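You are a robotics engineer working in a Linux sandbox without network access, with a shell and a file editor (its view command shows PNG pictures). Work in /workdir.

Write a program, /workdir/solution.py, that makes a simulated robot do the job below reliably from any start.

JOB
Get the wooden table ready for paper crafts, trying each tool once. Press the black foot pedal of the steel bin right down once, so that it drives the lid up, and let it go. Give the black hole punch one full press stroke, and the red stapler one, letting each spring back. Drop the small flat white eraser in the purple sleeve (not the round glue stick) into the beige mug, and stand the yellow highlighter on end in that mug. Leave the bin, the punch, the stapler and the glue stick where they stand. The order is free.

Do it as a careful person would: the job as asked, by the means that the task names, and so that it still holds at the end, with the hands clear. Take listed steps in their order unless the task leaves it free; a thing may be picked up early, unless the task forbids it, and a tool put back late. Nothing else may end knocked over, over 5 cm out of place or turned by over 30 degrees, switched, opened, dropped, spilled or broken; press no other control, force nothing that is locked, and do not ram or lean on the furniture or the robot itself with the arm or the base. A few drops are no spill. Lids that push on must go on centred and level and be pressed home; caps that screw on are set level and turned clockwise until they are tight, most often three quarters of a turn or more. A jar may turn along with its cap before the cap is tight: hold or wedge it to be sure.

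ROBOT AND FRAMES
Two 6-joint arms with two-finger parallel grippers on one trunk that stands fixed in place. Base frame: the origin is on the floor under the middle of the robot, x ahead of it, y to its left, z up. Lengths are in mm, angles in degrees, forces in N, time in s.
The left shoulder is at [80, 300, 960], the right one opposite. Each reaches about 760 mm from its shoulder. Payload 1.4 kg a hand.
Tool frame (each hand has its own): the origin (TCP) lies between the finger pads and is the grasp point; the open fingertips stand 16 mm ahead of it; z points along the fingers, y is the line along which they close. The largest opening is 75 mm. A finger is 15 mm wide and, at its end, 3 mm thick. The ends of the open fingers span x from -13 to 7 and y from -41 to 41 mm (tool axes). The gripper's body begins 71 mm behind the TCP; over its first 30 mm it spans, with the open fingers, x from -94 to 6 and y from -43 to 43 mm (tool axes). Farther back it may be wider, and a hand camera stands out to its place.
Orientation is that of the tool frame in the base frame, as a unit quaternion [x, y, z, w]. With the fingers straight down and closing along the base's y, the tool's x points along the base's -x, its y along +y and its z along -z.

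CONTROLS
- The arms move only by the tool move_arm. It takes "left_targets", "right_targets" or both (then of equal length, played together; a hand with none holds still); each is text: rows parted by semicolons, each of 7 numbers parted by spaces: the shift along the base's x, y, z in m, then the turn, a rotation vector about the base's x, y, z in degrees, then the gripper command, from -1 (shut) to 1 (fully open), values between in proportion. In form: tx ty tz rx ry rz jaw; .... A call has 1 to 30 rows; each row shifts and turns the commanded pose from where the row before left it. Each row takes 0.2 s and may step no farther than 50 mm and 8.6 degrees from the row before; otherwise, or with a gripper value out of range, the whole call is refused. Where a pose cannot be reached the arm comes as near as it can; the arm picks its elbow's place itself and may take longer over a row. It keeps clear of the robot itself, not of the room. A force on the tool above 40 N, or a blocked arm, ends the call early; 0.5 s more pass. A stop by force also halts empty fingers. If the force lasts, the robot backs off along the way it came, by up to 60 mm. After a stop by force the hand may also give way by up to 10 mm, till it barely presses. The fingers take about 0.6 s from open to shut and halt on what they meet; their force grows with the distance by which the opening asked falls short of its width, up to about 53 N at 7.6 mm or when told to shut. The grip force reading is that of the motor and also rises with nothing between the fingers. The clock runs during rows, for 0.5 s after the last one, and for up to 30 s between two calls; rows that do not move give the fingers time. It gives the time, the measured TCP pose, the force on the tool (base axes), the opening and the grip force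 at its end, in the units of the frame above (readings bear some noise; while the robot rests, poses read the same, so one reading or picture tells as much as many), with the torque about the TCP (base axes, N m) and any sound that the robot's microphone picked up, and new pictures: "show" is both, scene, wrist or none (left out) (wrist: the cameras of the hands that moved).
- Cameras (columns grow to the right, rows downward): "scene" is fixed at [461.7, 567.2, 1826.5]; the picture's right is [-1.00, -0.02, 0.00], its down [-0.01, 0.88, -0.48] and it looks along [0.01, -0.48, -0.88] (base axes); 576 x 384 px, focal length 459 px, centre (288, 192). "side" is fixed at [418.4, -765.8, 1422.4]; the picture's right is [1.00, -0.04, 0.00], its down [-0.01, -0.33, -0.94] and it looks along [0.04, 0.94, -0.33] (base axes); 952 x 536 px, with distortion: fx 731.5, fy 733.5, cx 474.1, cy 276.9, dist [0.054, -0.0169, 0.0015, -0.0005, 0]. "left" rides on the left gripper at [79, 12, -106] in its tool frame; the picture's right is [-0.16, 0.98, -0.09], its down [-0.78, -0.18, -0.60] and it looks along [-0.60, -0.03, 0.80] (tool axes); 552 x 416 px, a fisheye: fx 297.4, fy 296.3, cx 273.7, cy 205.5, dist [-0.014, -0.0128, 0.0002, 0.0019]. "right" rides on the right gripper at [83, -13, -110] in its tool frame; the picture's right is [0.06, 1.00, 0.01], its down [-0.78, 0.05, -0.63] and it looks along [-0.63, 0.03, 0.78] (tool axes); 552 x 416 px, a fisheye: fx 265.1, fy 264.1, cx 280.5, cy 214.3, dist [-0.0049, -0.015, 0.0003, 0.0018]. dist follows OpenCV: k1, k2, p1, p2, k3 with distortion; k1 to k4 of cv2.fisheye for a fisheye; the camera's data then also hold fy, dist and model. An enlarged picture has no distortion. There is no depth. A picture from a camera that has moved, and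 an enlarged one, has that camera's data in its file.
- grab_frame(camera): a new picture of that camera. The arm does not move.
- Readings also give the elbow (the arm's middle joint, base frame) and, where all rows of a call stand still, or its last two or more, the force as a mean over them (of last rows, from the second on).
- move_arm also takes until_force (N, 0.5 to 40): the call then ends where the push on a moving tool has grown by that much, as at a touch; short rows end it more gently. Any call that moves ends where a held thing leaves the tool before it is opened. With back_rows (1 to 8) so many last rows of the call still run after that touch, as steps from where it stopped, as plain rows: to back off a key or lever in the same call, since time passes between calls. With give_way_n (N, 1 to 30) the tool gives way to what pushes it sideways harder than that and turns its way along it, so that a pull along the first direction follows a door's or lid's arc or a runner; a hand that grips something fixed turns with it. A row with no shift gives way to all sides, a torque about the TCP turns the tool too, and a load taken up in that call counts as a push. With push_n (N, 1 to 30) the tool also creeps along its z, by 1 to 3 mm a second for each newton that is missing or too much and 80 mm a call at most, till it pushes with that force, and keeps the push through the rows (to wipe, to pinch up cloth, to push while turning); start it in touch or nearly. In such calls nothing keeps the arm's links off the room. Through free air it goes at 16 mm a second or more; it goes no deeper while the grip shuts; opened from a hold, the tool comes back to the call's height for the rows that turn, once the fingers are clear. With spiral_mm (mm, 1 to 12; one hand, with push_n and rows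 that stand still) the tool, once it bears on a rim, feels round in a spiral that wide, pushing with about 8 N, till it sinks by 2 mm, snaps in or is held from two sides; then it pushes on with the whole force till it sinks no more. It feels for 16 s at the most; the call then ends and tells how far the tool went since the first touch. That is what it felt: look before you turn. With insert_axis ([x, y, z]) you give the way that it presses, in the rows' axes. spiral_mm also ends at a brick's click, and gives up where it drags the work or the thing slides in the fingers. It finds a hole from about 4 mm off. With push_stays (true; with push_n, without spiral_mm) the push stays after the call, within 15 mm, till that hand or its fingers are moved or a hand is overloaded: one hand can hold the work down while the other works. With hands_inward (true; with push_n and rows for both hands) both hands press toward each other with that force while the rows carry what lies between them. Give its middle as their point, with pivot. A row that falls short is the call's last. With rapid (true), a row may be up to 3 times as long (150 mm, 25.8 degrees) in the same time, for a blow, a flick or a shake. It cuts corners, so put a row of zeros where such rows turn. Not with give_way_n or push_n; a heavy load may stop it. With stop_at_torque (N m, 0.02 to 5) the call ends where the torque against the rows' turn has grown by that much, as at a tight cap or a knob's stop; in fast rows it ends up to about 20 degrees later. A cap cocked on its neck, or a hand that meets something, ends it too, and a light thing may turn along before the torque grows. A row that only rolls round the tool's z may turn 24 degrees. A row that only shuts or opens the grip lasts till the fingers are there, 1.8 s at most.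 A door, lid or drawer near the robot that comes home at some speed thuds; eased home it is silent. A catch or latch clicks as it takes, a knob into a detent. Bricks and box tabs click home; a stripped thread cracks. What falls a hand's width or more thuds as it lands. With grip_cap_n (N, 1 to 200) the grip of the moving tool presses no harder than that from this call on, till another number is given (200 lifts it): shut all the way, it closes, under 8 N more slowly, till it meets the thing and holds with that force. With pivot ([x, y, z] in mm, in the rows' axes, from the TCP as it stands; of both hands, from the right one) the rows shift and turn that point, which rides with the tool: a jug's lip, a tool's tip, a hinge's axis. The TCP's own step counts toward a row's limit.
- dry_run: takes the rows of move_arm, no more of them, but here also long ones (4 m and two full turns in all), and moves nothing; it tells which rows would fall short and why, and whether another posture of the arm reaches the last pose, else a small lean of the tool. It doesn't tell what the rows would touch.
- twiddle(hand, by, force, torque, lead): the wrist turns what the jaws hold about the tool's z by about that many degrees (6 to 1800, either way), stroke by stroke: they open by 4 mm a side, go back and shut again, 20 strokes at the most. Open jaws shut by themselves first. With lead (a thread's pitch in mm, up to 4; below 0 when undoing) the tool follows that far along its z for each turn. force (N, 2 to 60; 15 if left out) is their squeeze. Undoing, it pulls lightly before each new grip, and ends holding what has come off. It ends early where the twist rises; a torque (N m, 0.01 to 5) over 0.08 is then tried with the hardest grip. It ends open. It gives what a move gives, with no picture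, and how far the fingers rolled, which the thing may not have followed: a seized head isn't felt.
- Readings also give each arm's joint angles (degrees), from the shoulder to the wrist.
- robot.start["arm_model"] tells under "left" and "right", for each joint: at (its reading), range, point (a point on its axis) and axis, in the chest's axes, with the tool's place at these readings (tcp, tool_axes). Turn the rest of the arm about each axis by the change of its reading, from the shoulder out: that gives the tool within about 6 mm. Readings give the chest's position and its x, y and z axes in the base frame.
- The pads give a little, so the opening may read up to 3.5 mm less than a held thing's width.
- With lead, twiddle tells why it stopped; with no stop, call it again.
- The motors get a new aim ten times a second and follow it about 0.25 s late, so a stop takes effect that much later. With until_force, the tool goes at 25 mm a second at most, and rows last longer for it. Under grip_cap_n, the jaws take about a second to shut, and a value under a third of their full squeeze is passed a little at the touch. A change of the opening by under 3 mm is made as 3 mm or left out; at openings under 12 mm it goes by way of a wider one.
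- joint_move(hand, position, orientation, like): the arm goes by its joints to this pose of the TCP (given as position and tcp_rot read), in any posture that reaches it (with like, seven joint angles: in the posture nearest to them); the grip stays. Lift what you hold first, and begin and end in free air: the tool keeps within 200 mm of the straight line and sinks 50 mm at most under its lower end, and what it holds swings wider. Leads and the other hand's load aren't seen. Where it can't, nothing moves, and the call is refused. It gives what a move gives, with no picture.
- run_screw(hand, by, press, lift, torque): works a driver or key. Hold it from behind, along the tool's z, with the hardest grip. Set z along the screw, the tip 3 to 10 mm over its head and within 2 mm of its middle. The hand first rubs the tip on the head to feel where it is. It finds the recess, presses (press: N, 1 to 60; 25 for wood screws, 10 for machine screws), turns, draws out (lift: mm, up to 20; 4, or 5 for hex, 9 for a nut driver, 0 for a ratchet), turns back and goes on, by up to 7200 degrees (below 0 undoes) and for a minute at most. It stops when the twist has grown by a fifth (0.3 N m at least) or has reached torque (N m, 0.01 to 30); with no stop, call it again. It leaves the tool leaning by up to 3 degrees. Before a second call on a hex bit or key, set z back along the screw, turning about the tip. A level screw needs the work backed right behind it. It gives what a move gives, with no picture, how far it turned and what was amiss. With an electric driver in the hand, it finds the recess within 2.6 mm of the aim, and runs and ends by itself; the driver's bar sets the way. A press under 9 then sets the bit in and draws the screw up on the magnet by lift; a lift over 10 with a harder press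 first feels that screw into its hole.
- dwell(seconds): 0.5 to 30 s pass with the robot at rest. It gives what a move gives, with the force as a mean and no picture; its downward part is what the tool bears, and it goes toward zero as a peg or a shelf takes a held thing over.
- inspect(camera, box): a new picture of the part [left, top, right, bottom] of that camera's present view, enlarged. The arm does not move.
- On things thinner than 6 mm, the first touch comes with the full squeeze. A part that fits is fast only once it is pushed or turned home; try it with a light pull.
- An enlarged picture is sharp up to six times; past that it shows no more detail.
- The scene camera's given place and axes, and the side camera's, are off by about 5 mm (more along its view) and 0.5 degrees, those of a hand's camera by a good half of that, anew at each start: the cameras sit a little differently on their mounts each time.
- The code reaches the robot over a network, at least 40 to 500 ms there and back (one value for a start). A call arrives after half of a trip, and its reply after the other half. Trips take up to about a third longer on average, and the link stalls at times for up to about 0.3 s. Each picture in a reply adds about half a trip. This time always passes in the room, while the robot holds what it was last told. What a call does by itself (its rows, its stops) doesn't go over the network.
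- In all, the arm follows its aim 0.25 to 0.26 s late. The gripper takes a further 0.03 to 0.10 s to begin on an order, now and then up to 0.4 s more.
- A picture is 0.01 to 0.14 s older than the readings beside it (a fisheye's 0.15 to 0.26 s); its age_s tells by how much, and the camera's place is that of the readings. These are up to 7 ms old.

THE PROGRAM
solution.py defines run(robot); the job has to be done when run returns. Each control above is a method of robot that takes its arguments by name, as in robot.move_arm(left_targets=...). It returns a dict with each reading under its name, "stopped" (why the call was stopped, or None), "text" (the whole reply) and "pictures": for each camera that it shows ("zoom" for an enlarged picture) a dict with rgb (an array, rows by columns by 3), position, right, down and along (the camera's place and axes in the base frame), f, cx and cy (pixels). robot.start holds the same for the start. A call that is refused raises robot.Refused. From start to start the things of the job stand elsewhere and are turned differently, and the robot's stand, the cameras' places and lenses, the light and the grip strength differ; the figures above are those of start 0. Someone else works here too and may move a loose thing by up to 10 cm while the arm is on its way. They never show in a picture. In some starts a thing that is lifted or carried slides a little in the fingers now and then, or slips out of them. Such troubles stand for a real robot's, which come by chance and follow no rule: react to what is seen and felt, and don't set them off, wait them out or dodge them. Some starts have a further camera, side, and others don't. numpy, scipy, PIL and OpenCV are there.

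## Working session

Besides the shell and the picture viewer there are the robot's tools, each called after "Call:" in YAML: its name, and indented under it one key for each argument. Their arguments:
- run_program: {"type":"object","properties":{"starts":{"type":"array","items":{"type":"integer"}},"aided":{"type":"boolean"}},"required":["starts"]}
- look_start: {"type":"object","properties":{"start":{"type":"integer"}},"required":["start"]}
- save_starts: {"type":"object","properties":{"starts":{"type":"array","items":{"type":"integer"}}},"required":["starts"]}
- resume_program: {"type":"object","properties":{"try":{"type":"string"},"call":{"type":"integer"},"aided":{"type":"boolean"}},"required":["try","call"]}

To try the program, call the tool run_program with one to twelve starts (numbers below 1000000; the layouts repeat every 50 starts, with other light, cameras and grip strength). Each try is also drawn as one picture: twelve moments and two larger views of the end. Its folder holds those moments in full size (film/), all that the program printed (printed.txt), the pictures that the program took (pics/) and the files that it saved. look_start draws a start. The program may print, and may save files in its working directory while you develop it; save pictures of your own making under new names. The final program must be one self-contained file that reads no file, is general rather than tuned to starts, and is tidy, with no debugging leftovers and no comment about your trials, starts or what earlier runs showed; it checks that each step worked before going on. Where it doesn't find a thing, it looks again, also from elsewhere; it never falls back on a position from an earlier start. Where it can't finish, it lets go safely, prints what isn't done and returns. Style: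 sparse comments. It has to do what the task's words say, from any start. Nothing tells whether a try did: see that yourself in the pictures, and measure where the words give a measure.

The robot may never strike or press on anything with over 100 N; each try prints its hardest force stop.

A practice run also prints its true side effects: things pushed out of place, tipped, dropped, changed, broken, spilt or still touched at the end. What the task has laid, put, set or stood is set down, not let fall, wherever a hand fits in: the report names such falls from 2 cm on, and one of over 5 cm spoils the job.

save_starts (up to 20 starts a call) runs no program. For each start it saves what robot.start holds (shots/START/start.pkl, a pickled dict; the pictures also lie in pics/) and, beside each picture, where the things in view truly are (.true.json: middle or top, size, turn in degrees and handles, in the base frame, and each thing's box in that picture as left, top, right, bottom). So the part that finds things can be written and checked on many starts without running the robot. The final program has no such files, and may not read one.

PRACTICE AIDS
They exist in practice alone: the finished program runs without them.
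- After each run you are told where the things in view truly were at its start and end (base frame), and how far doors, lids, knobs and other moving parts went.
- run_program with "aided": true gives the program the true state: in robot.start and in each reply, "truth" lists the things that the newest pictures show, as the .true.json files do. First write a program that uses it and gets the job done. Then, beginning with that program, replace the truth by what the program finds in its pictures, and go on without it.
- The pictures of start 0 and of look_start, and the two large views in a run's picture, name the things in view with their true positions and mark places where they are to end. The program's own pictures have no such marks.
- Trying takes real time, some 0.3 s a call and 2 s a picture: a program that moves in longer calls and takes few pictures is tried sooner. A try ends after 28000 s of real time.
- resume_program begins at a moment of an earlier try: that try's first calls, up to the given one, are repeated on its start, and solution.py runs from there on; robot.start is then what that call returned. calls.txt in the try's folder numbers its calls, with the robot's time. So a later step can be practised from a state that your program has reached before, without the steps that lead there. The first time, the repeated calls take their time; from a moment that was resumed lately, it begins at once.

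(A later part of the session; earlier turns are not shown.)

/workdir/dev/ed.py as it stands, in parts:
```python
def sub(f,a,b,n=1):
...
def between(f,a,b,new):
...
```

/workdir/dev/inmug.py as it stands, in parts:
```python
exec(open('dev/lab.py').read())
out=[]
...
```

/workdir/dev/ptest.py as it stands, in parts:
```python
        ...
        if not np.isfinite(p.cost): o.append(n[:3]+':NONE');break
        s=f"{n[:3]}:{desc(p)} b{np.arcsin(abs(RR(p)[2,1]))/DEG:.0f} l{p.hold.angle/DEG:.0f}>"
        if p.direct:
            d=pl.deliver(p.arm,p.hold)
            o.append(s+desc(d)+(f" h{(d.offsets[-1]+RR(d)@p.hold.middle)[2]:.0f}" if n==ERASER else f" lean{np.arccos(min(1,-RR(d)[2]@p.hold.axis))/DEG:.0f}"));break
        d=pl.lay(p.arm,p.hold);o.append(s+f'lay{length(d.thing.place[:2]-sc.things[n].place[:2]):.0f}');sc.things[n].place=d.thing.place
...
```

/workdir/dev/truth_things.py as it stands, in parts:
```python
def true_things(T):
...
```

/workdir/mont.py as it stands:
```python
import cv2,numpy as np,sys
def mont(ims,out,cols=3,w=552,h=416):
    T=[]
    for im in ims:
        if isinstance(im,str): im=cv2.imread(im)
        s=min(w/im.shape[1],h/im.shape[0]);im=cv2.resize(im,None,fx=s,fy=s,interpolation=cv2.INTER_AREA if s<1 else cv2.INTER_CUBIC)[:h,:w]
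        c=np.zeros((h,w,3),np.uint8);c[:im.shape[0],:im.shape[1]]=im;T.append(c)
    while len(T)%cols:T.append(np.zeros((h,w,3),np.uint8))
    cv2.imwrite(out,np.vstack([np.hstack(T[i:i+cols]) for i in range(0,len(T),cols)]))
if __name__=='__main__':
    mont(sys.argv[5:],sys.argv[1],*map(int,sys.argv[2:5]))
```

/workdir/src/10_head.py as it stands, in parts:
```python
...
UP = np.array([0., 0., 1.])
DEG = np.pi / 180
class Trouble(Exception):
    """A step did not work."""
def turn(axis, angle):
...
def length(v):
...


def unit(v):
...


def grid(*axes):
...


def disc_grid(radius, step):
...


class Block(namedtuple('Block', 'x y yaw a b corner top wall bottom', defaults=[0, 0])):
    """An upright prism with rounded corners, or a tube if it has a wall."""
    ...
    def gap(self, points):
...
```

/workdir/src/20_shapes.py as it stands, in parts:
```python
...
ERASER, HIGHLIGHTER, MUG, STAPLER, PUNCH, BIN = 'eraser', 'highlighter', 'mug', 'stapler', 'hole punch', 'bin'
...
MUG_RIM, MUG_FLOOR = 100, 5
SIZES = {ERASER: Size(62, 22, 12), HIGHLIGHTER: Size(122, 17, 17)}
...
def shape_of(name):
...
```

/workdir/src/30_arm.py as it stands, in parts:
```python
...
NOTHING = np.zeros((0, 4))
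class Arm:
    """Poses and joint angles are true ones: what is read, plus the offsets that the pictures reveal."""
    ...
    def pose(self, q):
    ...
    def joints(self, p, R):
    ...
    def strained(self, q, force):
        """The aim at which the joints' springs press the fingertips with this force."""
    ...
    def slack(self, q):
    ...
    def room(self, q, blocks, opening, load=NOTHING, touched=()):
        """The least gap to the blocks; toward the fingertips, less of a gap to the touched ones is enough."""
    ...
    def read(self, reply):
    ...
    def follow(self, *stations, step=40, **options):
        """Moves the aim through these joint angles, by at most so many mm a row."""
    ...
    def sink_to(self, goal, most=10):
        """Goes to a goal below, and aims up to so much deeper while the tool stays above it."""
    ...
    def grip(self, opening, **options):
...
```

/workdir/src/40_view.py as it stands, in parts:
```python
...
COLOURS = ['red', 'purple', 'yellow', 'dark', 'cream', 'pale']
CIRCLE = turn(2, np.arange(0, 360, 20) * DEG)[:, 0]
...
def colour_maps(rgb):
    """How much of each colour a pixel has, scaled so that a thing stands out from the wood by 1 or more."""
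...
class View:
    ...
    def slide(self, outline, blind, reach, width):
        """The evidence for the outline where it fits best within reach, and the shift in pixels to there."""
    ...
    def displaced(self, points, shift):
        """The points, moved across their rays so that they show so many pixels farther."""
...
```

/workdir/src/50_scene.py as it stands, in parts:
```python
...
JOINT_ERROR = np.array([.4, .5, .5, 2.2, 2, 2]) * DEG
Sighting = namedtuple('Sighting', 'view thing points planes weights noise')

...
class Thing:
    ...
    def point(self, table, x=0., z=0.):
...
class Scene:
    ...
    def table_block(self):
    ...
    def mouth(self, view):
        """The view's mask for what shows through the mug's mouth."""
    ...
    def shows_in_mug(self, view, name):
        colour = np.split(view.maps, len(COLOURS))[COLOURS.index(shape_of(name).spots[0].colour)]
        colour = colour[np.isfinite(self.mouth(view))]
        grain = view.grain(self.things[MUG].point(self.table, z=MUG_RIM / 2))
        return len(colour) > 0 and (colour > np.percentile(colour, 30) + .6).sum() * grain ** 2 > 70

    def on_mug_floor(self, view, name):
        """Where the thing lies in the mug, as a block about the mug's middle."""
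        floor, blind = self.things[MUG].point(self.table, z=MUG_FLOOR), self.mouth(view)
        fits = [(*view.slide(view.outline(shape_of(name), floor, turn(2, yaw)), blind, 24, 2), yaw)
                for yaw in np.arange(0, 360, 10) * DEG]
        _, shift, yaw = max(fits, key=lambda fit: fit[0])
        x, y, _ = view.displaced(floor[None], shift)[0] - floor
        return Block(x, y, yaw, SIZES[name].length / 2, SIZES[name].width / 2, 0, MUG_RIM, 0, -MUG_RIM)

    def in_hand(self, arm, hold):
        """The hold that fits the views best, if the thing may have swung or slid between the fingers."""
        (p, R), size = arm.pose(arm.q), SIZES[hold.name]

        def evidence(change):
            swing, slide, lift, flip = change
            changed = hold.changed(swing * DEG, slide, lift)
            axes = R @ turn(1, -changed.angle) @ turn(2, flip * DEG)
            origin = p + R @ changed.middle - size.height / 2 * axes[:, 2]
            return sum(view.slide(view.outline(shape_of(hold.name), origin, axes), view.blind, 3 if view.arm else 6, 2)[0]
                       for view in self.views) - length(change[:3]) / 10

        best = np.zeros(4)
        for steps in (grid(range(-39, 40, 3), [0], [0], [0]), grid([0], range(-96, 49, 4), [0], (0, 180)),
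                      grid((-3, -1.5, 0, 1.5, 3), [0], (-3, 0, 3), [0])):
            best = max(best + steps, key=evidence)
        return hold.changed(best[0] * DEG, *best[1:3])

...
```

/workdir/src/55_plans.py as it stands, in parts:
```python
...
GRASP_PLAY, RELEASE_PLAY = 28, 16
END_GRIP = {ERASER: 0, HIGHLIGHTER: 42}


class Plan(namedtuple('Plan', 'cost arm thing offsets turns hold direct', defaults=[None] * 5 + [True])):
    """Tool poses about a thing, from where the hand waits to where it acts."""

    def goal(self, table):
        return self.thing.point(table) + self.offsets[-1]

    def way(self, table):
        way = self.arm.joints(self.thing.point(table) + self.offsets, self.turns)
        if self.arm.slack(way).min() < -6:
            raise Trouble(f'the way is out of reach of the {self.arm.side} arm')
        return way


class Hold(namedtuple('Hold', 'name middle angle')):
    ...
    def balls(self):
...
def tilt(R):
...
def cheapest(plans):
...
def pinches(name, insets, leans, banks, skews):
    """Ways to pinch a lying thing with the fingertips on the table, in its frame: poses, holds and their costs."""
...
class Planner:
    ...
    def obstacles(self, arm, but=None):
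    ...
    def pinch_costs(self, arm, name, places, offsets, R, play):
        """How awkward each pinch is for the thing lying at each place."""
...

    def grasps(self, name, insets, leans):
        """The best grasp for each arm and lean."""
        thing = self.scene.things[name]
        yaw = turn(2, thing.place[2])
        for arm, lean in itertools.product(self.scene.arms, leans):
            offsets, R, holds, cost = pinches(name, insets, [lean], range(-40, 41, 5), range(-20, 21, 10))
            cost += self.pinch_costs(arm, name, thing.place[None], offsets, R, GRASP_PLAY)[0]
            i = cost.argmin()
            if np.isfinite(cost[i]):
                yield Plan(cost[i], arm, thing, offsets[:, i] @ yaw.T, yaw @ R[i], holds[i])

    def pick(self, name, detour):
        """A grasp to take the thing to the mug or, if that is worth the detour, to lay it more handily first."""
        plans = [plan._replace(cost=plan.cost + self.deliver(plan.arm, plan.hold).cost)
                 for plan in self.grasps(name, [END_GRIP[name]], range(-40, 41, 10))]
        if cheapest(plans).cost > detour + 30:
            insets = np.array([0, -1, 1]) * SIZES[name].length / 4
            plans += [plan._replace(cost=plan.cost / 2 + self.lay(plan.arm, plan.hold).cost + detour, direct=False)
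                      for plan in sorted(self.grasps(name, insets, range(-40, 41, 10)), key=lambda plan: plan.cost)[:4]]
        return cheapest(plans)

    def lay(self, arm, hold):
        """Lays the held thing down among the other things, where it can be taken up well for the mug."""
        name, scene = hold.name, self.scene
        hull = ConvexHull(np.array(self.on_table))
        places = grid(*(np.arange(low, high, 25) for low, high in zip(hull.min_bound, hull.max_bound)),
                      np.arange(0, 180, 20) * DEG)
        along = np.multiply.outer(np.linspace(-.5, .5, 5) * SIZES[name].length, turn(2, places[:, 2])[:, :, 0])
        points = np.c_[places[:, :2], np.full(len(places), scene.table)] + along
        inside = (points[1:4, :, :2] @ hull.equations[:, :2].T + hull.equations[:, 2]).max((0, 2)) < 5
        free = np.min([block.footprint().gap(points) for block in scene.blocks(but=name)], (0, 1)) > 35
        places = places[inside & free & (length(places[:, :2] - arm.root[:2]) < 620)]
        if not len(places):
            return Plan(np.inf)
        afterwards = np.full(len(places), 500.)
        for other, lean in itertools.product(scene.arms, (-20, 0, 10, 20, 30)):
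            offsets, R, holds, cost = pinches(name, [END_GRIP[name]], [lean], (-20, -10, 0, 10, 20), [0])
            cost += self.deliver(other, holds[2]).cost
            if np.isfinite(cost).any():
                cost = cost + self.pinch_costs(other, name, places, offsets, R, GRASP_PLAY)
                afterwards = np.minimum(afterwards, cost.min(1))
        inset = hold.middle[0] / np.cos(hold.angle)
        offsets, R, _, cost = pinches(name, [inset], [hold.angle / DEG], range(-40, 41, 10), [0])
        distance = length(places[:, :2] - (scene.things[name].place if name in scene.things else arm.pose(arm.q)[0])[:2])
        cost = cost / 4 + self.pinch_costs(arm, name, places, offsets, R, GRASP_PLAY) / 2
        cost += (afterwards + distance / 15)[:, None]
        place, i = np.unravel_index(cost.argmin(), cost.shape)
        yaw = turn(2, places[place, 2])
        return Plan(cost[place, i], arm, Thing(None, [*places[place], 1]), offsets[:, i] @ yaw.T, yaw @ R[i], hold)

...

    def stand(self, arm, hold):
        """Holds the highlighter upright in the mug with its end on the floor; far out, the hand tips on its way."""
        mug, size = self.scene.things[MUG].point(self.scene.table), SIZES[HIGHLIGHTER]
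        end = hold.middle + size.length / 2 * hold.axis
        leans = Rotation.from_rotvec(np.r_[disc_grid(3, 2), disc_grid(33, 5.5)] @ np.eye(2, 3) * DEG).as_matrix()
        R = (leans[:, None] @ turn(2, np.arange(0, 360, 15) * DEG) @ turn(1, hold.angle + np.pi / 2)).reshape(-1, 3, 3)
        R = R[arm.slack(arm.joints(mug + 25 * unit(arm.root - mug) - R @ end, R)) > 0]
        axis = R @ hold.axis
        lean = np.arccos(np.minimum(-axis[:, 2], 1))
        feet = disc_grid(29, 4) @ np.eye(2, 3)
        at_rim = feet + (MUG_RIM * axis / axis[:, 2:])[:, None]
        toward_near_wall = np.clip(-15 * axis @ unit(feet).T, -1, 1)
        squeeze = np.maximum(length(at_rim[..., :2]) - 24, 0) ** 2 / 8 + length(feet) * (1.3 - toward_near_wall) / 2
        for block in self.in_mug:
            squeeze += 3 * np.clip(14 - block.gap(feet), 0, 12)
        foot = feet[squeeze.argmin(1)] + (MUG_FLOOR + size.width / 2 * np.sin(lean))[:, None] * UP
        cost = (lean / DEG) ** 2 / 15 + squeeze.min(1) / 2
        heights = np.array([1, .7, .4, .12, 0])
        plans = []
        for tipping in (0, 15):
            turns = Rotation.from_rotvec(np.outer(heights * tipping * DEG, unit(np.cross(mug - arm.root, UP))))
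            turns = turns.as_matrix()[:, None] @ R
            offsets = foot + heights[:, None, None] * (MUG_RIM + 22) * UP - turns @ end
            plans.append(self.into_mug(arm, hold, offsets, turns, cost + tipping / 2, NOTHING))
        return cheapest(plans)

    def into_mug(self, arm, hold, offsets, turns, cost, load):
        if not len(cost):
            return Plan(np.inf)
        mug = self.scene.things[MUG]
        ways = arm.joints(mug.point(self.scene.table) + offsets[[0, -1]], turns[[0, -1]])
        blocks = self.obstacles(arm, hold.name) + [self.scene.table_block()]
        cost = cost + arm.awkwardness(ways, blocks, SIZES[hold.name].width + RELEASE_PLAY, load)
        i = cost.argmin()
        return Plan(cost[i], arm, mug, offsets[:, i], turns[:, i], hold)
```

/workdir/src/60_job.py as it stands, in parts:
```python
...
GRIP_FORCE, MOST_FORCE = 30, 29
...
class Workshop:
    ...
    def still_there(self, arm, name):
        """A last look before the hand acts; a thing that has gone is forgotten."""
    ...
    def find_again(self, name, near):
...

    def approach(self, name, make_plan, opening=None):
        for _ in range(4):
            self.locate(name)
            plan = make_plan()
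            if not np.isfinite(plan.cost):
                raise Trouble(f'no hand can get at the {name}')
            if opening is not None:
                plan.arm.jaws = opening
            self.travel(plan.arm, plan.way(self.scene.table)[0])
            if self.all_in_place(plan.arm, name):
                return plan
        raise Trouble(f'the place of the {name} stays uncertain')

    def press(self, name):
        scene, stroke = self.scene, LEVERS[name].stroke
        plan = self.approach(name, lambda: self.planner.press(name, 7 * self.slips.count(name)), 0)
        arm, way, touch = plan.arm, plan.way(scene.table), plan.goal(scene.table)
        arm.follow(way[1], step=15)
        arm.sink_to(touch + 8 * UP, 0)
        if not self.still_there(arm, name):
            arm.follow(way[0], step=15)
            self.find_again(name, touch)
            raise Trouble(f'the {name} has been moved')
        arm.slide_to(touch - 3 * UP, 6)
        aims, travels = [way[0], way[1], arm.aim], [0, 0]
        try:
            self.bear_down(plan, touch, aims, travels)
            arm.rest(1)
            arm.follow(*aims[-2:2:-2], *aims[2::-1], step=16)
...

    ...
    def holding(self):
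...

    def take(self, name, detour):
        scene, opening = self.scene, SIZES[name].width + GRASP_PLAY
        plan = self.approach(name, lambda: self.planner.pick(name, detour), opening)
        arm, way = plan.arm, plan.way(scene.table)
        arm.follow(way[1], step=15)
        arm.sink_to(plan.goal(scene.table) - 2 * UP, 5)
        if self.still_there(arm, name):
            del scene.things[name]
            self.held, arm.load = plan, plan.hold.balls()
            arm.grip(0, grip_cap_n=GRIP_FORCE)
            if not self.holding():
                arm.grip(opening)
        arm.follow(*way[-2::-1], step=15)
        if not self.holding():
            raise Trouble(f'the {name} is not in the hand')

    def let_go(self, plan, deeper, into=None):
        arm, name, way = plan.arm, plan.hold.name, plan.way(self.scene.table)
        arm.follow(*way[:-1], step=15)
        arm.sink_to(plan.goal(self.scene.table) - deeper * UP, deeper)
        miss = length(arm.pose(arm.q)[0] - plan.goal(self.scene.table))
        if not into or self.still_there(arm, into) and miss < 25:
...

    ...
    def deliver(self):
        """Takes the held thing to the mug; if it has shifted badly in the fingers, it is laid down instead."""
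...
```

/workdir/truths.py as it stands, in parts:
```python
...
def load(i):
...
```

```bash
cd /workdir && cat > dev/inmug2.py <<'E'
exec(open('dev/lab.py').read())
D=sum((pickle.load(open(f,'rb')) for f in glob.glob('/tmp/im?.pkl')),[])
def stat(c,d,area=60,pc=50):
    c=c[d['m']];return np.sort(c)[-int(area/d['g']**2)-1]-np.percentile(c,pc)
def blue(rgb):
    r,g,b=np.moveaxis(cv2.GaussianBlur(rgb.astype(np.float32),(0,0),.7),2,0);light=np.maximum(np.maximum(r,g),b)+40
    return (.6*b+.4*r-g)/light/.1
M=lambda k:lambda rgb:np.split(colour_maps(rgb),6)[COLOURS.index(k)]
for p in sorted({d['path'] for d in D}):
    for j,f in ((0,blue),(0,M('purple')),(0,M('dark')),(1,M('yellow'))):
        o={0:[0],1:[]}
        for d in D:
            if d['path']==p and not d['air'][j] and (not d['ins'][j] or d['ang']<35 and d['g']<1.5): o[int(d['ins'][j])].append(stat(f(d['rgb']),d))
        print(p[9:],'neg',round(float(max(o[0])),2),'pos',np.round(o[1],2).astype(float).round(2).tolist()[:4],end=' | ')
    print()
E
python3 dev/inmug2.py
```

```text
start1 neg 0.42 pos [1.47, 1.76, 1.56, 1.65] | start1 neg 0.0 pos [0.23, 0.42, 0.24, 0.33] | start1 neg 1.28 pos [2.6, 3.17, 2.39, 2.92] | start1 neg 0.34 pos [2.25] | 
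start12 neg 0.83 pos [2.84, 2.43] | start12 neg 0.0 pos [1.43, 0.98] | start12 neg 1.44 pos [3.17, 3.3] | start12 neg 0.23 pos [2.14] | 
start14 neg 0.73 pos [2.76, 0.13, 2.49] | start14 neg 0.0 pos [2.21, 0.0, 1.81] | start14 neg 1.51 pos [2.39, 2.33, 3.06] | start14 neg 0.29 pos [2.37] | 
start15 neg 0.13 pos [2.95, 2.51] | start15 neg 0.0 pos [1.84, 1.43] | start15 neg 1.91 pos [2.23, 2.8] | start15 neg 0.21 pos [2.56] | 
start20 neg 0.13 pos [2.54, 0.17, 0.23] | start20 neg 0.0 pos [1.5, 0.0, 0.0] | start20 neg 2.27 pos [2.32, 2.38, 2.3] | start20 neg 0.22 pos [1.3] | 
start26 neg 0.1 pos [] | start26 neg 0.0 pos [] | start26 neg 2.1 pos [] | start26 neg 0.24 pos [] | 
start3 neg 0.2 pos [2.78, 2.4, 2.62] | start3 neg 0.0 pos [1.63, 1.07, 1.44] | start3 neg 1.14 pos [3.37, 3.03, 3.37] | start3 neg 0.56 pos [2.78] | 
start30 neg 0.09 pos [2.56, 2.2] | start30 neg 0.0 pos [1.59, 1.23] | start30 neg 1.1 pos [2.65, 2.96] | start30 neg 0.4 pos [2.57] | 
start36 neg 0.18 pos [3.29, 3.02, 1.79] | start36 neg 0.0 pos [1.56, 1.94, 0.29] | start36 neg 1.37 pos [3.15, 3.1, 3.57] | start36 neg 0.41 pos [2.0] | 
```

```bash
cd /workdir && for s in 12 14 15 20 30; do echo "== $s"; grep "on floor" runs/016_start$s/notes.txt | cut -c1-120; tail -22 runs/016_start$s/notes.txt | grep -E "  at |in place" | cut -c1-110 | head -7; python3 - <<E
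import pickle;T=pickle.load(open('runs/016_start$s/log.pkl','rb'))['truth']
import numpy as np
y=np.radians(T['mug']['yaw']);m=np.array(T['mug']['centre'])-18.5*np.array([np.cos(y),np.sin(y),0]);m[2]=T['mug']['foot_top_z'][0]
for k in('eraser','highlighter'):print(k,(T[k]['centre']-m).round(),T[k]['yaw'],T[k]['tilt'],np.array(T[k]['foot_top_z'])-m[2],end=' ')
print(m.round())
E
done
```

```text
== 12
[107|28] on floor [  0.3   5.8 270. ] true [  0.4   8.7 264. ] eye [ -25.5 -114.   405.5]
[111|30] in place highlighter True {'sta': 1, 'hig': 1, 'mug': 1, 'hol': 1, 'bin': 1, 'glu': 1, 'nap': 1} err(
[112|30]    at [-6.2 -2.7 24.1] rot 1 lag 1 aimz -3 open 45.2 [-1.9, 3.9, 0.9] 
[113|30]    at [-4.3 -2.1 10.7] rot 1 lag 1 aimz -16 open 45.6 [-6.8, 5.8, 8.1] 
[114|30]    at [-4.1 -1.9 10.3] rot 1 lag 1 aimz -20 open 45.6 [-6.4, 0.3, 8.0] 
[115|30]    at [-3.5 -1.6 10.1] rot 1 lag 1 aimz -20 open 45.6 [-4.7, -6.4, 5.6] 
[116|30]    at [-2.   0.6 10.1] rot 1 lag 1 aimz -20 open 45.6 [0.1, -15.2, 4.2] 
[118|31]    at [11.9  7.9  8.3] rot 2 lag 2 aimz -18 open 15.0 [-0.8, 0.1, 4.2] 
eraser [ 0.  9. 10.] -96.0 0 [ 5. 16.] highlighter [ 0. -0. 56.] -6.0 74 [  2. 110.] [252. 812. 906.]
== 14
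[112|25] on floor [ -1.9  -0.4 190. ] true [ -2.   -1.2 189. ] eye [-52.5  59.7 279.2]
[140|33]    at [ 8.2 -1.  25.4] rot 1 lag 1 aimz -4 open 44.9 [3.9, 2.9, 1.6] 
[141|33]    at [ 0.9 -0.9 -0. ] rot 1 lag 1 aimz -6 open 44.9 [3.6, 3.2, 4.1] 
[142|33]    at [ 1.  -0.9 -0.1] rot 1 lag 1 aimz -8 open 44.9 [4.4, 3.7, 5.2] 
[143|33]    at [ 0.8 -0.7  0. ] rot 1 lag 1 aimz -10 open 44.9 [7.4, 5.2, 4.8] 
[144|33]    at [ 1.  -0.8 -0. ] rot 2 lag 2 aimz -11 open 44.9 [3.5, 4.9, 5.7] 
[146|34]    at [-4.6  1.9 -0.7] rot 1 lag 1 aimz -10 open 16.0 [0.6, 1.3, 3.4] 
[147|34]    at [13.9  1.1 51.1] rot 1 lag 1 aimz 7 open 16.0 [-1.4, -1.3, -3.0] 
eraser [-2. -2. 11.] -172.0 0 [ 5. 16.] highlighter [ 3.  1. 56.] -79.0 82 [  3. 109.] [634. 139. 894.]
== 15
[89|24] on floor [-0.3 -6.5  0. ] true [-0.4 -6.6  5. ] eye [-108.6   23.7  410.6]
[93|26] in place highlighter True {'sta': 1, 'hig': 2, 'mug': 1, 'hol': 1, 'bin': 1, 'glu': 2, 'nap': 0} err(-
[94|26]    at [ 5.3  5.  15.2] rot 1 lag 1 aimz 6 open 44.8 [6.0, 1.9, 1.0] 
[95|26]    at [-0.1 -0.7  3. ] rot 0 lag 0 aimz 1 open 44.8 [6.6, 2.5, 2.4] 
[96|26]    at [-0.1 -0.7  2.7] rot 0 lag 0 aimz -3 open 44.8 [6.4, 2.8, 4.1] 
[98|27]    at [-1.2 -0.2  1. ] rot 0 lag 0 aimz -2 open 16.0 [1.3, -0.3, -0.2] 
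[104|30] in place mug True {'sta': 2, 'mug': 3, 'hol': 1, 'bin': 1, 'glu': 3, 'nap': 0} err(-0,1,-0,-1)
[107|32]    at [-0.2  0.5  8.4] rot 2 lag 2 aimz 6 open 16.0 [7.6, -1.3, 2.7] 
eraser [-0. -7. 11.] 5.0 180 [ 5. 16.] highlighter [ 10. -10.  60.] -82.0 87 [  4. 117.] [567. 118. 910.]
== 20
[106|25] on floor [ -2.7  -3.3 340. ] true [ -6.3   3.4 340. ] eye [-133.8    1.7  295.5]
[135|33]    at [-7.4 -2.3 27.6] rot 1 lag 1 aimz -6 open 45.0 [-0.7, -0.4, 1.3] 
[136|33]    at [-0.4 -0.6  1.3] rot 1 lag 1 aimz -10 open 45.0 [0.2, -2.1, 6.4] 
[137|33]    at [-0.4 -0.6  1.3] rot 1 lag 1 aimz -13 open 45.0 [0.7, -3.7, 4.8] 
[138|33]    at [-0.3 -0.6  1.1] rot 1 lag 1 aimz -14 open 45.0 [0.9, -3.7, 6.9] 
[140|34]    at [0.8 1.4 0.7] rot 1 lag 1 aimz -14 open 15.1 [-2.4, -1.5, 4.2] 
[141|34]    at [-12.7   1.6  50.8] rot 1 lag 1 aimz 7 open 15.1 [3.3, -1.5, -1.1] 
[146|37] in place mug True {'sta': 2, 'mug': 1, 'hol': 2, 'bin': 2, 'glu': 1, 'nap': 1} err(-1,-2,-1,0)
eraser [-6.  3. 16.] -20.0 90 [ 5. 27.] highlighter [-9.  3. 59.] 36.0 125 [  4. 115.] [728. 297. 898.]
== 30
[105|25] on floor [  0.6   4.7 180. ] true [  1.9   5.  180. ] eye [-134.6   30.7  276.4]
[111|27]    at [-5.3  5.5 25.3] rot 1 lag 1 aimz -4 open 44.7 [1.6, 1.5, 2.8] 
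[112|27]    at [-1.4  0.9  0.1] rot 1 lag 1 aimz -6 open 44.5 [0.7, 2.3, 3.1] 
[113|27]    at [-1.3  0.9 -0. ] rot 1 lag 1 aimz -8 open 44.5 [-0.4, 1.8, 4.3] 
[114|27]    at [-0.4  1.4 -0.4] rot 1 lag 1 aimz -10 open 44.5 [-0.2, 3.0, 4.1] 
[115|27]    at [ 0.2  1.5 -0.2] rot 1 lag 1 aimz -11 open 44.5 [-0.2, 3.0, 5.2] 
[117|28]    at [ 4.9 -1.5 -2.4] rot 1 lag 1 aimz -9 open 15.1 [-1.5, -0.7, 3.1] 
[118|28]    at [-13.2   8.7  48.9] rot 1 lag 1 aimz 9 open 15.1 [-1.1, -0.7, -2.4] 
eraser [ 2.  5. 11.] -180.0 0 [ 5. 17.] highlighter [-11.   3.  61.] -50.0 114 [  2. 119.] [715. 183. 905.]
```

```bash
cd /workdir && cat > /tmp/e1.py <<'E'
exec(open('/workdir/dev/ed.py').read())
P='src/55_plans.py'
sub(P,"""END_GRIP = {ERASER: 0, HIGHLIGHTER: 42}
""","""END_GRIP = {ERASER: 0, HIGHLIGHTER: 46}
BANKS = {ERASER: range(-15, 16, 5), HIGHLIGHTER: range(-30, 31, 5)}
SKEWS = {GRASP_PLAY: (-20, -10, 0, 10, 20), GRASP_PLAY + 24: (-50, -40, -30, 30, 40, 50)}
""")
sub(P,"'cost arm thing offsets turns hold direct', defaults=[None] * 5 + [True]","'cost arm thing offsets turns hold opening direct', defaults=[None] * 5 + [0, True]")
between(P,"        for arm, lean in itertools.product(self.scene.arms, leans):","    def pick(",'''
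        def grasp(arm, lean, play):
            offsets, R, holds, cost = pinches(name, insets, [lean], BANKS[name], SKEWS[play])
            cost += self.pinch_costs(arm, name, thing.place[None], offsets, R, play)[0]
            i = cost.argmin()
            return Plan(cost[i], arm, thing, offsets[:, i] @ yaw.T, yaw @ R[i], holds[i], SIZES[name].width + play)

        plans = (cheapest(grasp(arm, lean, play) for play in SKEWS) for arm in self.scene.arms for lean in range(-50, 51, 10))
        return sorted((plan for plan in plans if np.isfinite(plan.cost)), key=lambda plan: plan.cost)

''')
E
cat dev/ed.py
```

```text
def sub(f,a,b,n=1):
    s=open(f).read();assert a in s,(f,a);open(f,'w').write(s.replace(a,b) if n==0 else s.replace(a,b,n))
def between(f,a,b,new):
    s=open(f).read();i=s.index(a);j=s.index(b,i+1) if b else len(s);open(f,'w').write(s[:i]+new+s[j:])
```

```bash
cd /workdir && cp -r src /tmp/src_before && cat > /tmp/e1.py <<'E'
exec(open('/workdir/dev/ed.py').read())
P='src/55_plans.py';J='src/60_job.py';S='src/50_scene.py';A='src/30_arm.py'
sub(P,"""END_GRIP = {ERASER: 0, HIGHLIGHTER: 42}
""","""END_GRIP = {ERASER: 0, HIGHLIGHTER: 46}
BANKS = {ERASER: range(-15, 16, 5), HIGHLIGHTER: range(-30, 31, 5)}
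SKEWS = {GRASP_PLAY: (-20, -10, 0, 10, 20), GRASP_PLAY + 24: (-50, -40, -30, 30, 40, 50)}
""")
sub(P,"'cost arm thing offsets turns hold direct', defaults=[None] * 5 + [True]","'cost arm thing offsets turns hold opening direct', defaults=[None] * 5 + [0, True]")
between(P,"    def grasps(","    def lay(",'''    def grasps(self, name, insets):
        """The best grasp for each arm and lean, the cheapest first."""
        thing = self.scene.things[name]
        yaw = turn(2, thing.place[2])

        def grasp(arm, lean, play):
            offsets, R, holds, cost = pinches(name, insets, [lean], BANKS[name], SKEWS[play])
            cost += self.pinch_costs(arm, name, thing.place[None], offsets, R, play)[0]
            i = cost.argmin()
            return Plan(cost[i], arm, thing, offsets[:, i] @ yaw.T, yaw @ R[i], holds[i], SIZES[name].width + play)

        plans = [cheapest(grasp(arm, lean, play) for play in SKEWS)
                 for arm, lean in itertools.product(self.scene.arms, range(-50, 51, 10))]
        return sorted((plan for plan in plans if np.isfinite(plan.cost)), key=lambda plan: plan.cost)

    def pick(self, name, detour):
        """A grasp to take the thing to the mug or, if that is worth the detour, to lay it more handily first."""
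        plans = [plan._replace(cost=plan.cost + self.deliver(plan.arm, plan.hold).cost)
                 for plan in self.grasps(name, [END_GRIP[name]])]
        if cheapest(plans).cost > detour + 30:
            plans += [plan._replace(cost=plan.cost / 2 + self.lay(plan.arm, plan.hold).cost + detour, direct=False)
                      for plan in self.grasps(name, np.array([0, -1, 1]) * SIZES[name].length / 4)[:4]]
        return cheapest(plans)

''')
sub(P,"[lean], (-20, -10, 0, 10, 20), [0])","[lean], (-14, -7, 0, 7, 14), [0])")
sub(P,"[hold.angle / DEG], range(-40, 41, 10), [0])","[hold.angle / DEG], BANKS[name], [0])")
between(P,"    def stand(","    def into_mug(",'''    def footings(self, ups):
        """For each lean of the highlighter, two places for its foot from which it can't topple far, and their costs."""
        feet, lean = disc_grid(29, 4) @ np.eye(2, 3), np.arccos(ups[:, 2:])
        falls = (ups * [1, 1, 0])[:, None] + 3.5 * DEG * CIRCLE[::3]
        ahead = unit(falls) @ feet.T
        resting = np.arctan((np.sqrt(ahead ** 2 + 36 ** 2 - length(feet) ** 2) - ahead) / (MUG_RIM - MUG_FLOOR)) / DEG
        toppling = np.clip(length(falls) / DEG / 4 - .75, .1, 1)
        cost = (toppling[..., None] * resting ** 2).mean(1) / 25 + (lean / DEG) ** 2 / 40 + length(feet) ** 2 / 120
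        for block in self.in_mug:
            cost += 4 * np.clip(14 - block.gap(feet), 0, 12)
        at_rim = length(feet[:, :2] + (MUG_RIM * ups[:, :2] / ups[:, 2:])[:, None])
        costs = np.stack([cost + np.maximum(at_rim - limit, 0) ** 2 / 8 for limit in (20, 29)], 1)
        heights = MUG_FLOOR + SIZES[HIGHLIGHTER].width / 2 * np.sin(lean)
        return feet[costs.argmin(-1)] + heights[..., None] * UP, costs.min(-1)

    def stand(self, arm, hold):
        """Holds the highlighter upright in the mug with its end on the floor; far out, the hand tips on its way."""
        mug = self.scene.things[MUG].point(self.scene.table)
        end = hold.middle + SIZES[HIGHLIGHTER].length / 2 * hold.axis
        leans = Rotation.from_rotvec(np.r_[disc_grid(3, 2), disc_grid(33, 5.5)] @ np.eye(2, 3) * DEG).as_matrix()
        feet, costs = self.footings(leans[:, :, 2])
        R = leans[:, None] @ turn(2, np.arange(0, 360, 15) * DEG) @ turn(1, hold.angle + np.pi / 2)
        lean, choice, yaw = np.nonzero(arm.slack(arm.joints(mug + feet[:, :, None] - R[:, None] @ end, R[:, None])) > 0)
        foot, cost, R = feet[lean, choice], costs[lean, choice], R[lean, yaw]
        heights = np.array([1, .7, .4, .12, 0])[:, None, None]
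        plans = []
        for tipping in (0, 15):
            turns = Rotation.from_rotvec(np.outer(heights * tipping * DEG, unit(np.cross(mug - arm.root, UP))))
            turns = turns.as_matrix()[:, None] @ R
            offsets = (1 - heights ** 2 / 2) * foot + heights * (MUG_RIM + 24) * UP - turns @ end
            plans.append(self.into_mug(arm, hold, offsets, turns, cost + tipping / 2, NOTHING))
        return cheapest(plans)

''')
sub(J,"def approach(self, name, make_plan, opening=None):","def approach(self, name, make_plan):")
sub(J,"""            if opening is not None:
                plan.arm.jaws = opening
""","""            plan.arm.jaws = plan.opening
""")
sub(J,"7 * self.slips.count(name)), 0)","7 * self.slips.count(name)))")
between(J,"    def take(","    def let_go(",'''    def take(self, name, detour):
        scene = self.scene
        plan = self.approach(name, lambda: self.planner.pick(name, detour))
        arm, way, goal = plan.arm, plan.way(scene.table), plan.goal(scene.table) - 2 * UP
        arm.follow(way[1], step=15)
        arm.sink_to(goal, 5)
        if self.still_there(arm, name):
            del scene.things[name]
            if arm.pose(arm.q)[0][2] > goal[2] + 4:
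                arm.grip(plan.opening - GRASP_PLAY + 8)
                arm.sink_to(goal, 0)
            self.held, arm.load = plan, plan.hold.balls()
            arm.grip(0, grip_cap_n=GRIP_FORCE)
            if not self.holding():
                arm.grip(plan.opening)
        arm.follow(*way[-2::-1], step=15)
        if not self.holding():
            self.find_again(name, goal)
            raise Trouble(f'the {name} is not in the hand')

''')
sub(S,"np.percentile(colour, 30) + .6).sum() * grain ** 2 > 70","np.percentile(colour, 30) + FAINTEST[name]).sum() * grain ** 2 > 70")
sub(S,"Sighting = namedtuple","FAINTEST = {ERASER: .15, HIGHLIGHTER: .85}\nSighting = namedtuple")
between(S,"    def on_mug_floor(","    def in_hand(",'''    def on_mug_floor(self, view, name):
        """Where the thing lies or stands in the mug, as a block about the mug's middle."""
        floor, blind, half = self.things[MUG].point(self.table, z=MUG_FLOOR), self.mouth(view), np.array(SIZES[name]) / 2
        fits = []
        for yaw, pitch in grid(range(0, 360, 10), (0, -90, 90)) * DEG:
            axes, (a, b, rise) = turn(2, yaw) @ turn(1, pitch), abs(turn(1, pitch)) @ half
            outline = view.outline(shape_of(name), floor + rise * UP - half[2] * axes[:, 2], axes)
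            evidence, shift = view.slide(outline, blind, 44 - a / 1.5, 2)
            x, y, _ = view.displaced(floor[None], shift)[0] - floor
            fits.append((evidence, Block(x, y, yaw, a, b, 0, MUG_RIM, 0, -MUG_RIM)))
        return max(fits)[1]

''')
E
python3 /tmp/e1.py && sed -i 's|f" lean{np.arccos(min(1,-RR(d)\[2\]@p.hold.axis))/DEG:.0f}"|f" lean{np.arccos(min(1,-RR(d)[2]@p.hold.axis))/DEG:.0f} ft{(d.offsets[-1]+RR(d)@(p.hold.middle+61*p.hold.axis))[:2]@unit(-(RR(d)@p.hold.axis)[:2]):.0f}"|; s|l{p.hold.angle/DEG:.0f}>|l{p.hold.angle/DEG:.0f}{chr(87)*(p.opening>55)}>|' dev/ptest.py && (python3 dev/ptest.py $(seq 0 2 37) > /tmp/p1 & python3 dev/ptest.py $(seq 1 2 37) > /tmp/p2; wait; sort -n /tmp/p1 /tmp/p2 | sed 's/ | / /g')
```

```text
0 bin:r75/t41 hol:l70/t51 sta:l51/t35 era:l54/t20 b0 l-20>l52/t40 h100 hig:l28/t30 b0 l30>l3/t60 lean0 ft0 8s
1 bin:r73/t41 hol:l121/t75 sta:r63/t45 era:l86/t22 b10 l20>l62/t65 h112 hig:l48/t30 b0 l30>l10/t60 lean0 ft0 14s
2 bin:l65/t44 hol:l62/t35 sta:l37/t25 era:l58/t22 b10 l-20>l44/t25 h88 hig:l57/t30 b0 l30>l3/t60 lean0 ft0 12s
3 bin:r56/t30 hol:l77/t50 sta:l51/t35 era:l61/t10 b10 l0>l47/t40 h100 hig:l48/t25 b15 l20>l5/t68 lean2 ft8 11s
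4 bin:r41/t27 hol:r55/t30 sta:r30/t20 era:l53/t5 b5 l0>l45/t35 h100 hig:l81/t30 b0 l-30>lay249 hig:r16/t30 b0 l30>r3/t60 lean0 ft0 23s
5 bin:r44/t27 hol:l57/t40 sta:l44/t25 era:l55/t30 b5 l-30>l46/t30 h88 hig:l21/t20 b0 l20>l6/t68 lean2 ft8 15s
6 bin:r59/t30 hol:l87/t62 sta:l54/t35 era:l68/t40 b0 l-40>l57/t45 h100 hig:l15/t30 b0 l30>l3/t60 lean0 ft0 7s
7 bin:r52/t31 hol:r60/t40 sta:r35/t20 era:l57/t21 b5 l-20>l51/t45 h100 hig:l16/t30 b5 l30>l2/t60 lean0 ft0 14s
8 bin:r55/t31 hol:l83/t55 sta:l55/t30 era:l71/t14 b10 l-10>l57/t50 h100 hig:l87/t31 b10 l-30>lay228 hig:l16/t30 b0 l30>l3/t60 lean0 ft0 26s
9 bin:r55/t30 hol:l75/t46 sta:l51/t35 era:l60/t11 b5 l-10>l48/t40 h100 hig:l76/t30 b0 l-30>lay200 hig:l14/t20 b0 l20>l5/t68 lean2 ft8 14s
10 bin:r44/t25 hol:l70/t50 sta:l43/t25 era:l61/t21 b5 l-20>l51/t40 h100 hig:l61/t20 b0 l-20>lay10 hig:l15/t20 b0 l20>l6/t68 lean2 ft8 17s
11 bin:l104/t50 hol:l76/t55 sta:l44/t30 era:l52/t11 b5 l-10>l47/t40 h100 hig:l74/t21 b5 l-20>lay95 hig:l16/t30 b0 l30>l3/t60 lean0 ft0 15s
12 bin:l54/t31 hol:l44/t30 sta:l24/t15 era:l55/t10 b0 l-10>l52/t45 h100 hig:l31/t31 b10 l30>l3/t60 lean0 ft0 9s
13 bin:r39/t22 hol:r80/t45 sta:r43/t25 era:r66/t20 b0 l-20>r62/t65 h112 hig:l61/t11 b5 l-10>lay12 hig:l16/t30 b0 l30>l3/t60 lean0 ft0 17s
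14 bin:r63/t40 hol:l83/t61 sta:r48/t30 era:l66/t21 b5 l-20>l57/t50 h100 hig:l64/t20 b0 l-20>lay56 hig:l15/t30 b0 l30>l2/t60 lean0 ft0 12s
15 bin:r34/t18 hol:r64/t36 sta:r37/t25 era:l80/t15 b15 l0>l47/t40 h100 hig:l49/t18 b15 l10>l17/t74 lean6 ft12 32s
16 bin:r71/t46 hol:l67/t41 sta:l38/t25 era:l68/t40 b5 l-40>l53/t35 h88 hig:l58/t10 b0 l-10>lay34 hig:l14/t20 b0 l20>l5/t68 lean2 ft8 13s
17 bin:r40/t28 hol:r73/t50 sta:r44/t30 era:l55/t14 b10 l-10>l40/t25 h88 hig:l60/t10 b0 l-10>lay30 hig:l15/t30 b0 l30>l2/t60 lean0 ft0 21s
18 bin:r41/t25 hol:r62/t40 sta:r37/t25 era:l52/t11 b5 l-10>l47/t40 h100 hig:l50/t31 b10 l30>l3/t60 lean0 ft0 14s
19 bin:r44/t22 hol:l78/t46 sta:r54/t35 era:l63/t20 b0 l-20>l58/t50 h100 hig:l33/t22 b10 l20>l5/t68 lean2 ft8 9s
20 bin:r58/t36 hol:l97/t67 sta:l68/t40 era:l69/t21 b5 l-20>l62/t65 h112 hig:l74/t21 b5 l-20>lay87 hig:l22/t20 b0 l20>l12/t68 lean2 ft8 9s
21 bin:r45/t22 hol:r51/t35 sta:r28/t15 era:r65/t5 b5 l0>r51/t45 h100 hig:l34/t22 b10 l20>l7/t68 lean2 ft8 16s
22 bin:r43/t28 hol:r91/t55 sta:r63/t45 era:l62/t30 b0 l-30>l54/t45 h100 hig:l92/t40 b5 l-40>lay64 hig:l27/t31 b10 l30>l2/t60 lean0 ft0 10s
23 bin:r40/t28 hol:l74/t45 sta:l54/t35 era:l55/t11 b5 l-10>l51/t45 h100 hig:l61/t28 b20 l20>l5/t68 lean2 ft8 9s
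24 bin:r42/t28 hol:l68/t40 sta:l44/t30 era:l54/t20 b0 l-20>l48/t30 h88 hig:l17/t21 b5 l20>l6/t68 lean2 ft8 14s
25 bin:r59/t44 hol:l63/t40 sta:l44/t30 era:l50/t5 b5 l0>l45/t30 h100 hig:l62/t20 b0 l-20>lay20 hig:l15/t30 b0 l30>l2/t60 lean0 ft0 20s
26 bin:r70/t41 hol:r196/t75 sta:r67/t41 era:r89/t40 b0 l-40>r76/t80 h124 hig:l92/t28 b20 l20>l15/t70 lean0 ft0 11s
27 bin:r46/t28 hol:r65/t40 sta:r37/t25 era:l57/t21 b5 l-20>l48/t30 h88 hig:l15/t20 b0 l20>l7/t68 lean2 ft8 16s
28 bin:r50/t27 hol:l69/t45 sta:l44/t30 era:l56/t20 b0 l-20>l51/t40 h100 hig:l64/t30 b0 l-30>lay18 hig:l14/t20 b0 l20>l5/t68 lean2 ft8 17s
29 bin:r52/t27 hol:r82/t56 sta:r51/t35 era:l62/t30 b0 l-30>l54/t45 h100 hig:l113/t40 b5 l-40>lay275 hig:l21/t30 b0 l30>l2/t60 lean0 ft0 13s
30 bin:r71/t40 hol:l111/t65 sta:r69/t45 era:l75/t30 b5 l-30>l64/t65 h112 hig:l61/t30 b0 l30>l10/t60 lean0 ft0 12s
31 bin:r42/t28 hol:r84/t45 sta:r57/t40 era:l61/t30 b0 l-30>l54/t45 h100 hig:l75/t31 b10 l-30>lay34 hig:l15/t30 b0 l30>l2/t60 lean0 ft0 15s
32 bin:r58/t36 hol:l75/t50 sta:l51/t35 era:l53/t20 b0 l-20>l51/t40 h100 hig:l54/t33 b15 l30>l3/t60 lean0 ft0 7s
33 bin:r42/t27 hol:r69/t45 sta:r43/t25 era:l53/t11 b5 l-10>l47/t30 h88 hig:l37/t30 b0 l30>l3/t60 lean0 ft0 13s
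34 bin:r45/t27 hol:r94/t56 sta:r54/t35 era:l66/t30 b5 l-30>l54/t45 h100 hig:l22/t30 b0 l30>l2/t60 lean0 ft0 12s
35 bin:r50/t27 hol:l90/t56 sta:l54/t35 era:l56/t21 b5 l-20>l51/t45 h100 hig:l22/t20 b0 l20>l6/t68 lean2 ft8 8s
36 bin:r50/t32 hol:l130/t70 sta:r75/t46 era:l80/t22 b10 l20>l62/t65 h112 hig:l25/t30 b5 l30>l10/t60 lean0 ft0 13s
37 bin:r51/t27 hol:l77/t50 sta:l59/t40 era:l61/t10 b10 l0>l47/t40 h100 hig:l78/t20 b0 l-20>lay282 hig:l14/t20 b0 l20>l5/t68 lean2 ft8 15s
```

```bash
cd /workdir && cat > /tmp/t.py <<'E'
exec(open('dev/lab.py').read())
for i in (26,36,1):
    r=types.SimpleNamespace(start=pickle.load(open(f'shots/{i}/start.pkl','rb')));arms=[Arm(r,s) for s in('left','right')];sc=Scene(arms)
    if i==26: print([(j['at'],j['range']) for j in r.start['arm_model']['left']['joints']] if 'joints' in r.start['arm_model']['left'] else r.start['arm_model']['left'])
    sc.things,sc.state[0]=true_things(load(i));pl=Planner(sc)
    t=sc.things[PUNCH];print(i,t.place[:2],t.place[2]/DEG,[length((t.point(0,33)-a.root)[:2]) for a in arms],{k[:3]:v.place[:2] for k,v in sc.things.items()})
    p0=t.place.copy()
    for dx in (-20,-10,0,10,20,40):
        t.place=p0+[dx,0,0,0];p=pl.press(PUNCH)
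        if np.isfinite(p.cost):
            w=p.way(sc.table);print(dx,p.arm.side,round(p.cost),tilt(p.turns).round(),w[-1]/DEG,p.arm.strained(w[-1],-26*UP)/DEG,p.arm.room(w,pl.obstacles(p.arm,PUNCH),0,touched=[sc.table_block()]))
        else: print(dx,'none')
E
python3 /tmp/t.py
```

```text
{'at': [-0.28, 26.74, 0.0, 93.27, 59.76, 90.3, -0.3], 'range': [[-148.0, 173.0], [-88.0, 118.0], [0.0, 0.0], [2.0, 175.0], [-88.0, 88.0], [2.0, 178.0], [-118.0, 118.0]], 'point': [[60.0, 300.0, -40.9], [80.0, 300.1, 0.0], [80.0, 300.1, 0.0], [198.8, 300.7, 235.8], [441.0, 301.8, 165.2], [480.8, 302.1, 91.3], [441.4, 302.0, 55.9]], 'axis': [[0.0, 0.0, -1.0], [-0.0049, 1.0, 0.0], [0.0, 0.0, 0.0], [-0.0049, 1.0, 0.0], [-0.0049, 1.0, 0.0], [1.0, 0.0049, 0.0041], [-0.004, -0.0053, 1.0]], 'slides': [False, False, False, False, False, False, False], 'tcp': [397.9, 302.8, -75.3], 'tool_axes': [[-1.0, 0.0003, -0.004], [0.0003, 1.0, 0.0053], [0.004, 0.0053, -1.0]]}
26 [ 814.6 -120.2] 139.89909245378777 [np.float64(830.3544505496427), np.float64(755.973179885283)] {'era': array([593., -82.]), 'hig': array([698., 244.]), 'mug': array([715.8,  20.2]), 'sta': array([ 652.2, -178.1]), 'hol': array([ 814.6, -120.2]), 'bin': array([ 778.1, -339. ])}
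-20 right 149 65.0 [12.  60.7 35.5 18.8  2.2 29. ] [12.  73.6 44.2 50.9  0.5 26. ] [25.2 16.1 16.1]
-10 right 187 75.0 [11.5 64.1 41.7 -0.8  4.  58.9] [11.5 77.7 50.8 34.8  2.1 53.4] [15.3  8.   8. ]
0 right 196 75.0 [10.9 67.7 37.2  0.1  4.5 73.8] [10.9 81.5 46.4 36.   2.3 67.7] [10.6  3.7  3.7]
10 right 185 75.0 [13.8 69.3 33.9  1.8 -8.5 74.6] [13.8 83.2 43.2 38.8 -9.1 68.6] [31.3  7.5  7.5]
20 right 188 70.0 [12.2 65.  37.5  7.5 -8.6 74.5] [12.2 78.6 46.7 43.4 -9.3 68.6] [19.3  3.8  3.8]
40 none
36 [781.6  30.6] -154.46256560936368 [np.float64(747.0001094651544), np.float64(759.6557046435778)] {'era': array([549.,  67.]), 'hig': array([586., 254.]), 'mug': array([695.6, 163.5]), 'sta': array([630.4, -41. ]), 'hol': array([781.6,  30.6]), 'bin': array([ 720.7, -274.8])}
-20 left 104 65.0 [-24.8  56.3  45.8  12.9   3.2  43.5] [-24.8  69.1  54.5  45.2   0.7  39.3] [51.6 18.7 18.7]
-10 left 115 70.0 [-26.6  60.1  41.9   8.5  15.2  28. ] [-26.6  73.   50.6  40.6  11.7  24.6] [58.1 23.  23. ]
0 left 130 70.0 [-26.2  65.2  32.   13.3  15.1  28.1] [-26.2  78.3  40.6  45.4  11.6  24.6] [49.1 14.  14. ]
10 left 160 61.0 [-21.2  62.2  38.9  18.8  -9.4 104.6] [-21.2  75.6  47.9  53.3 -10.3  99. ] [26.4 11.1  9.1]
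20 none
40 none
1 [766.1  16.4] 152.66764050783232 [np.float64(727.0113738127387), np.float64(752.9999074662026)] {'era': array([549.,  62.]), 'hig': array([594., 293.]), 'mug': array([693. , 139.5]), 'sta': array([616.2, -58. ]), 'hol': array([766.1,  16.4]), 'bin': array([ 839.7, -242.3])}
-20 left 107 65.0 [-25.8  57.7  41.9  15.5   3.2  43.5] [-25.8  70.5  50.6  47.8   0.7  39.3] [44.8 13.3 13.3]
-10 left 103 70.0 [-28.5  61.4  39.8   9.4  16.1  42.7] [-28.5  74.4  48.4  41.3  12.   38. ] [49.  21.5 21.5]
0 left 121 75.0 [-28.1  61.3  44.4  -0.3  16.3  43.2] [-28.1  74.4  53.3  33.   13.1  38.6] [44.1 11.4 11.4]
10 left 149 75.0 [-30.2  64.4  38.4   2.6  16.2  43.3] [-30.2  77.7  47.3  35.9  13.1  38.6] [45.1 18.  17.3]
20 left 145 65.0 [-24.8  65.9  35.2  13.9   3.4 103.4] [-24.8  79.5  44.3  48.7   0.   97.7] [20.5  8.4  8.4]
40 right 199 75.0 [ 25.   68.8  33.8   2.3   8.5 -74.6] [ 25.   82.7  43.2  39.3   9.1 -68.6] [35.5 35.4 28.5]
```

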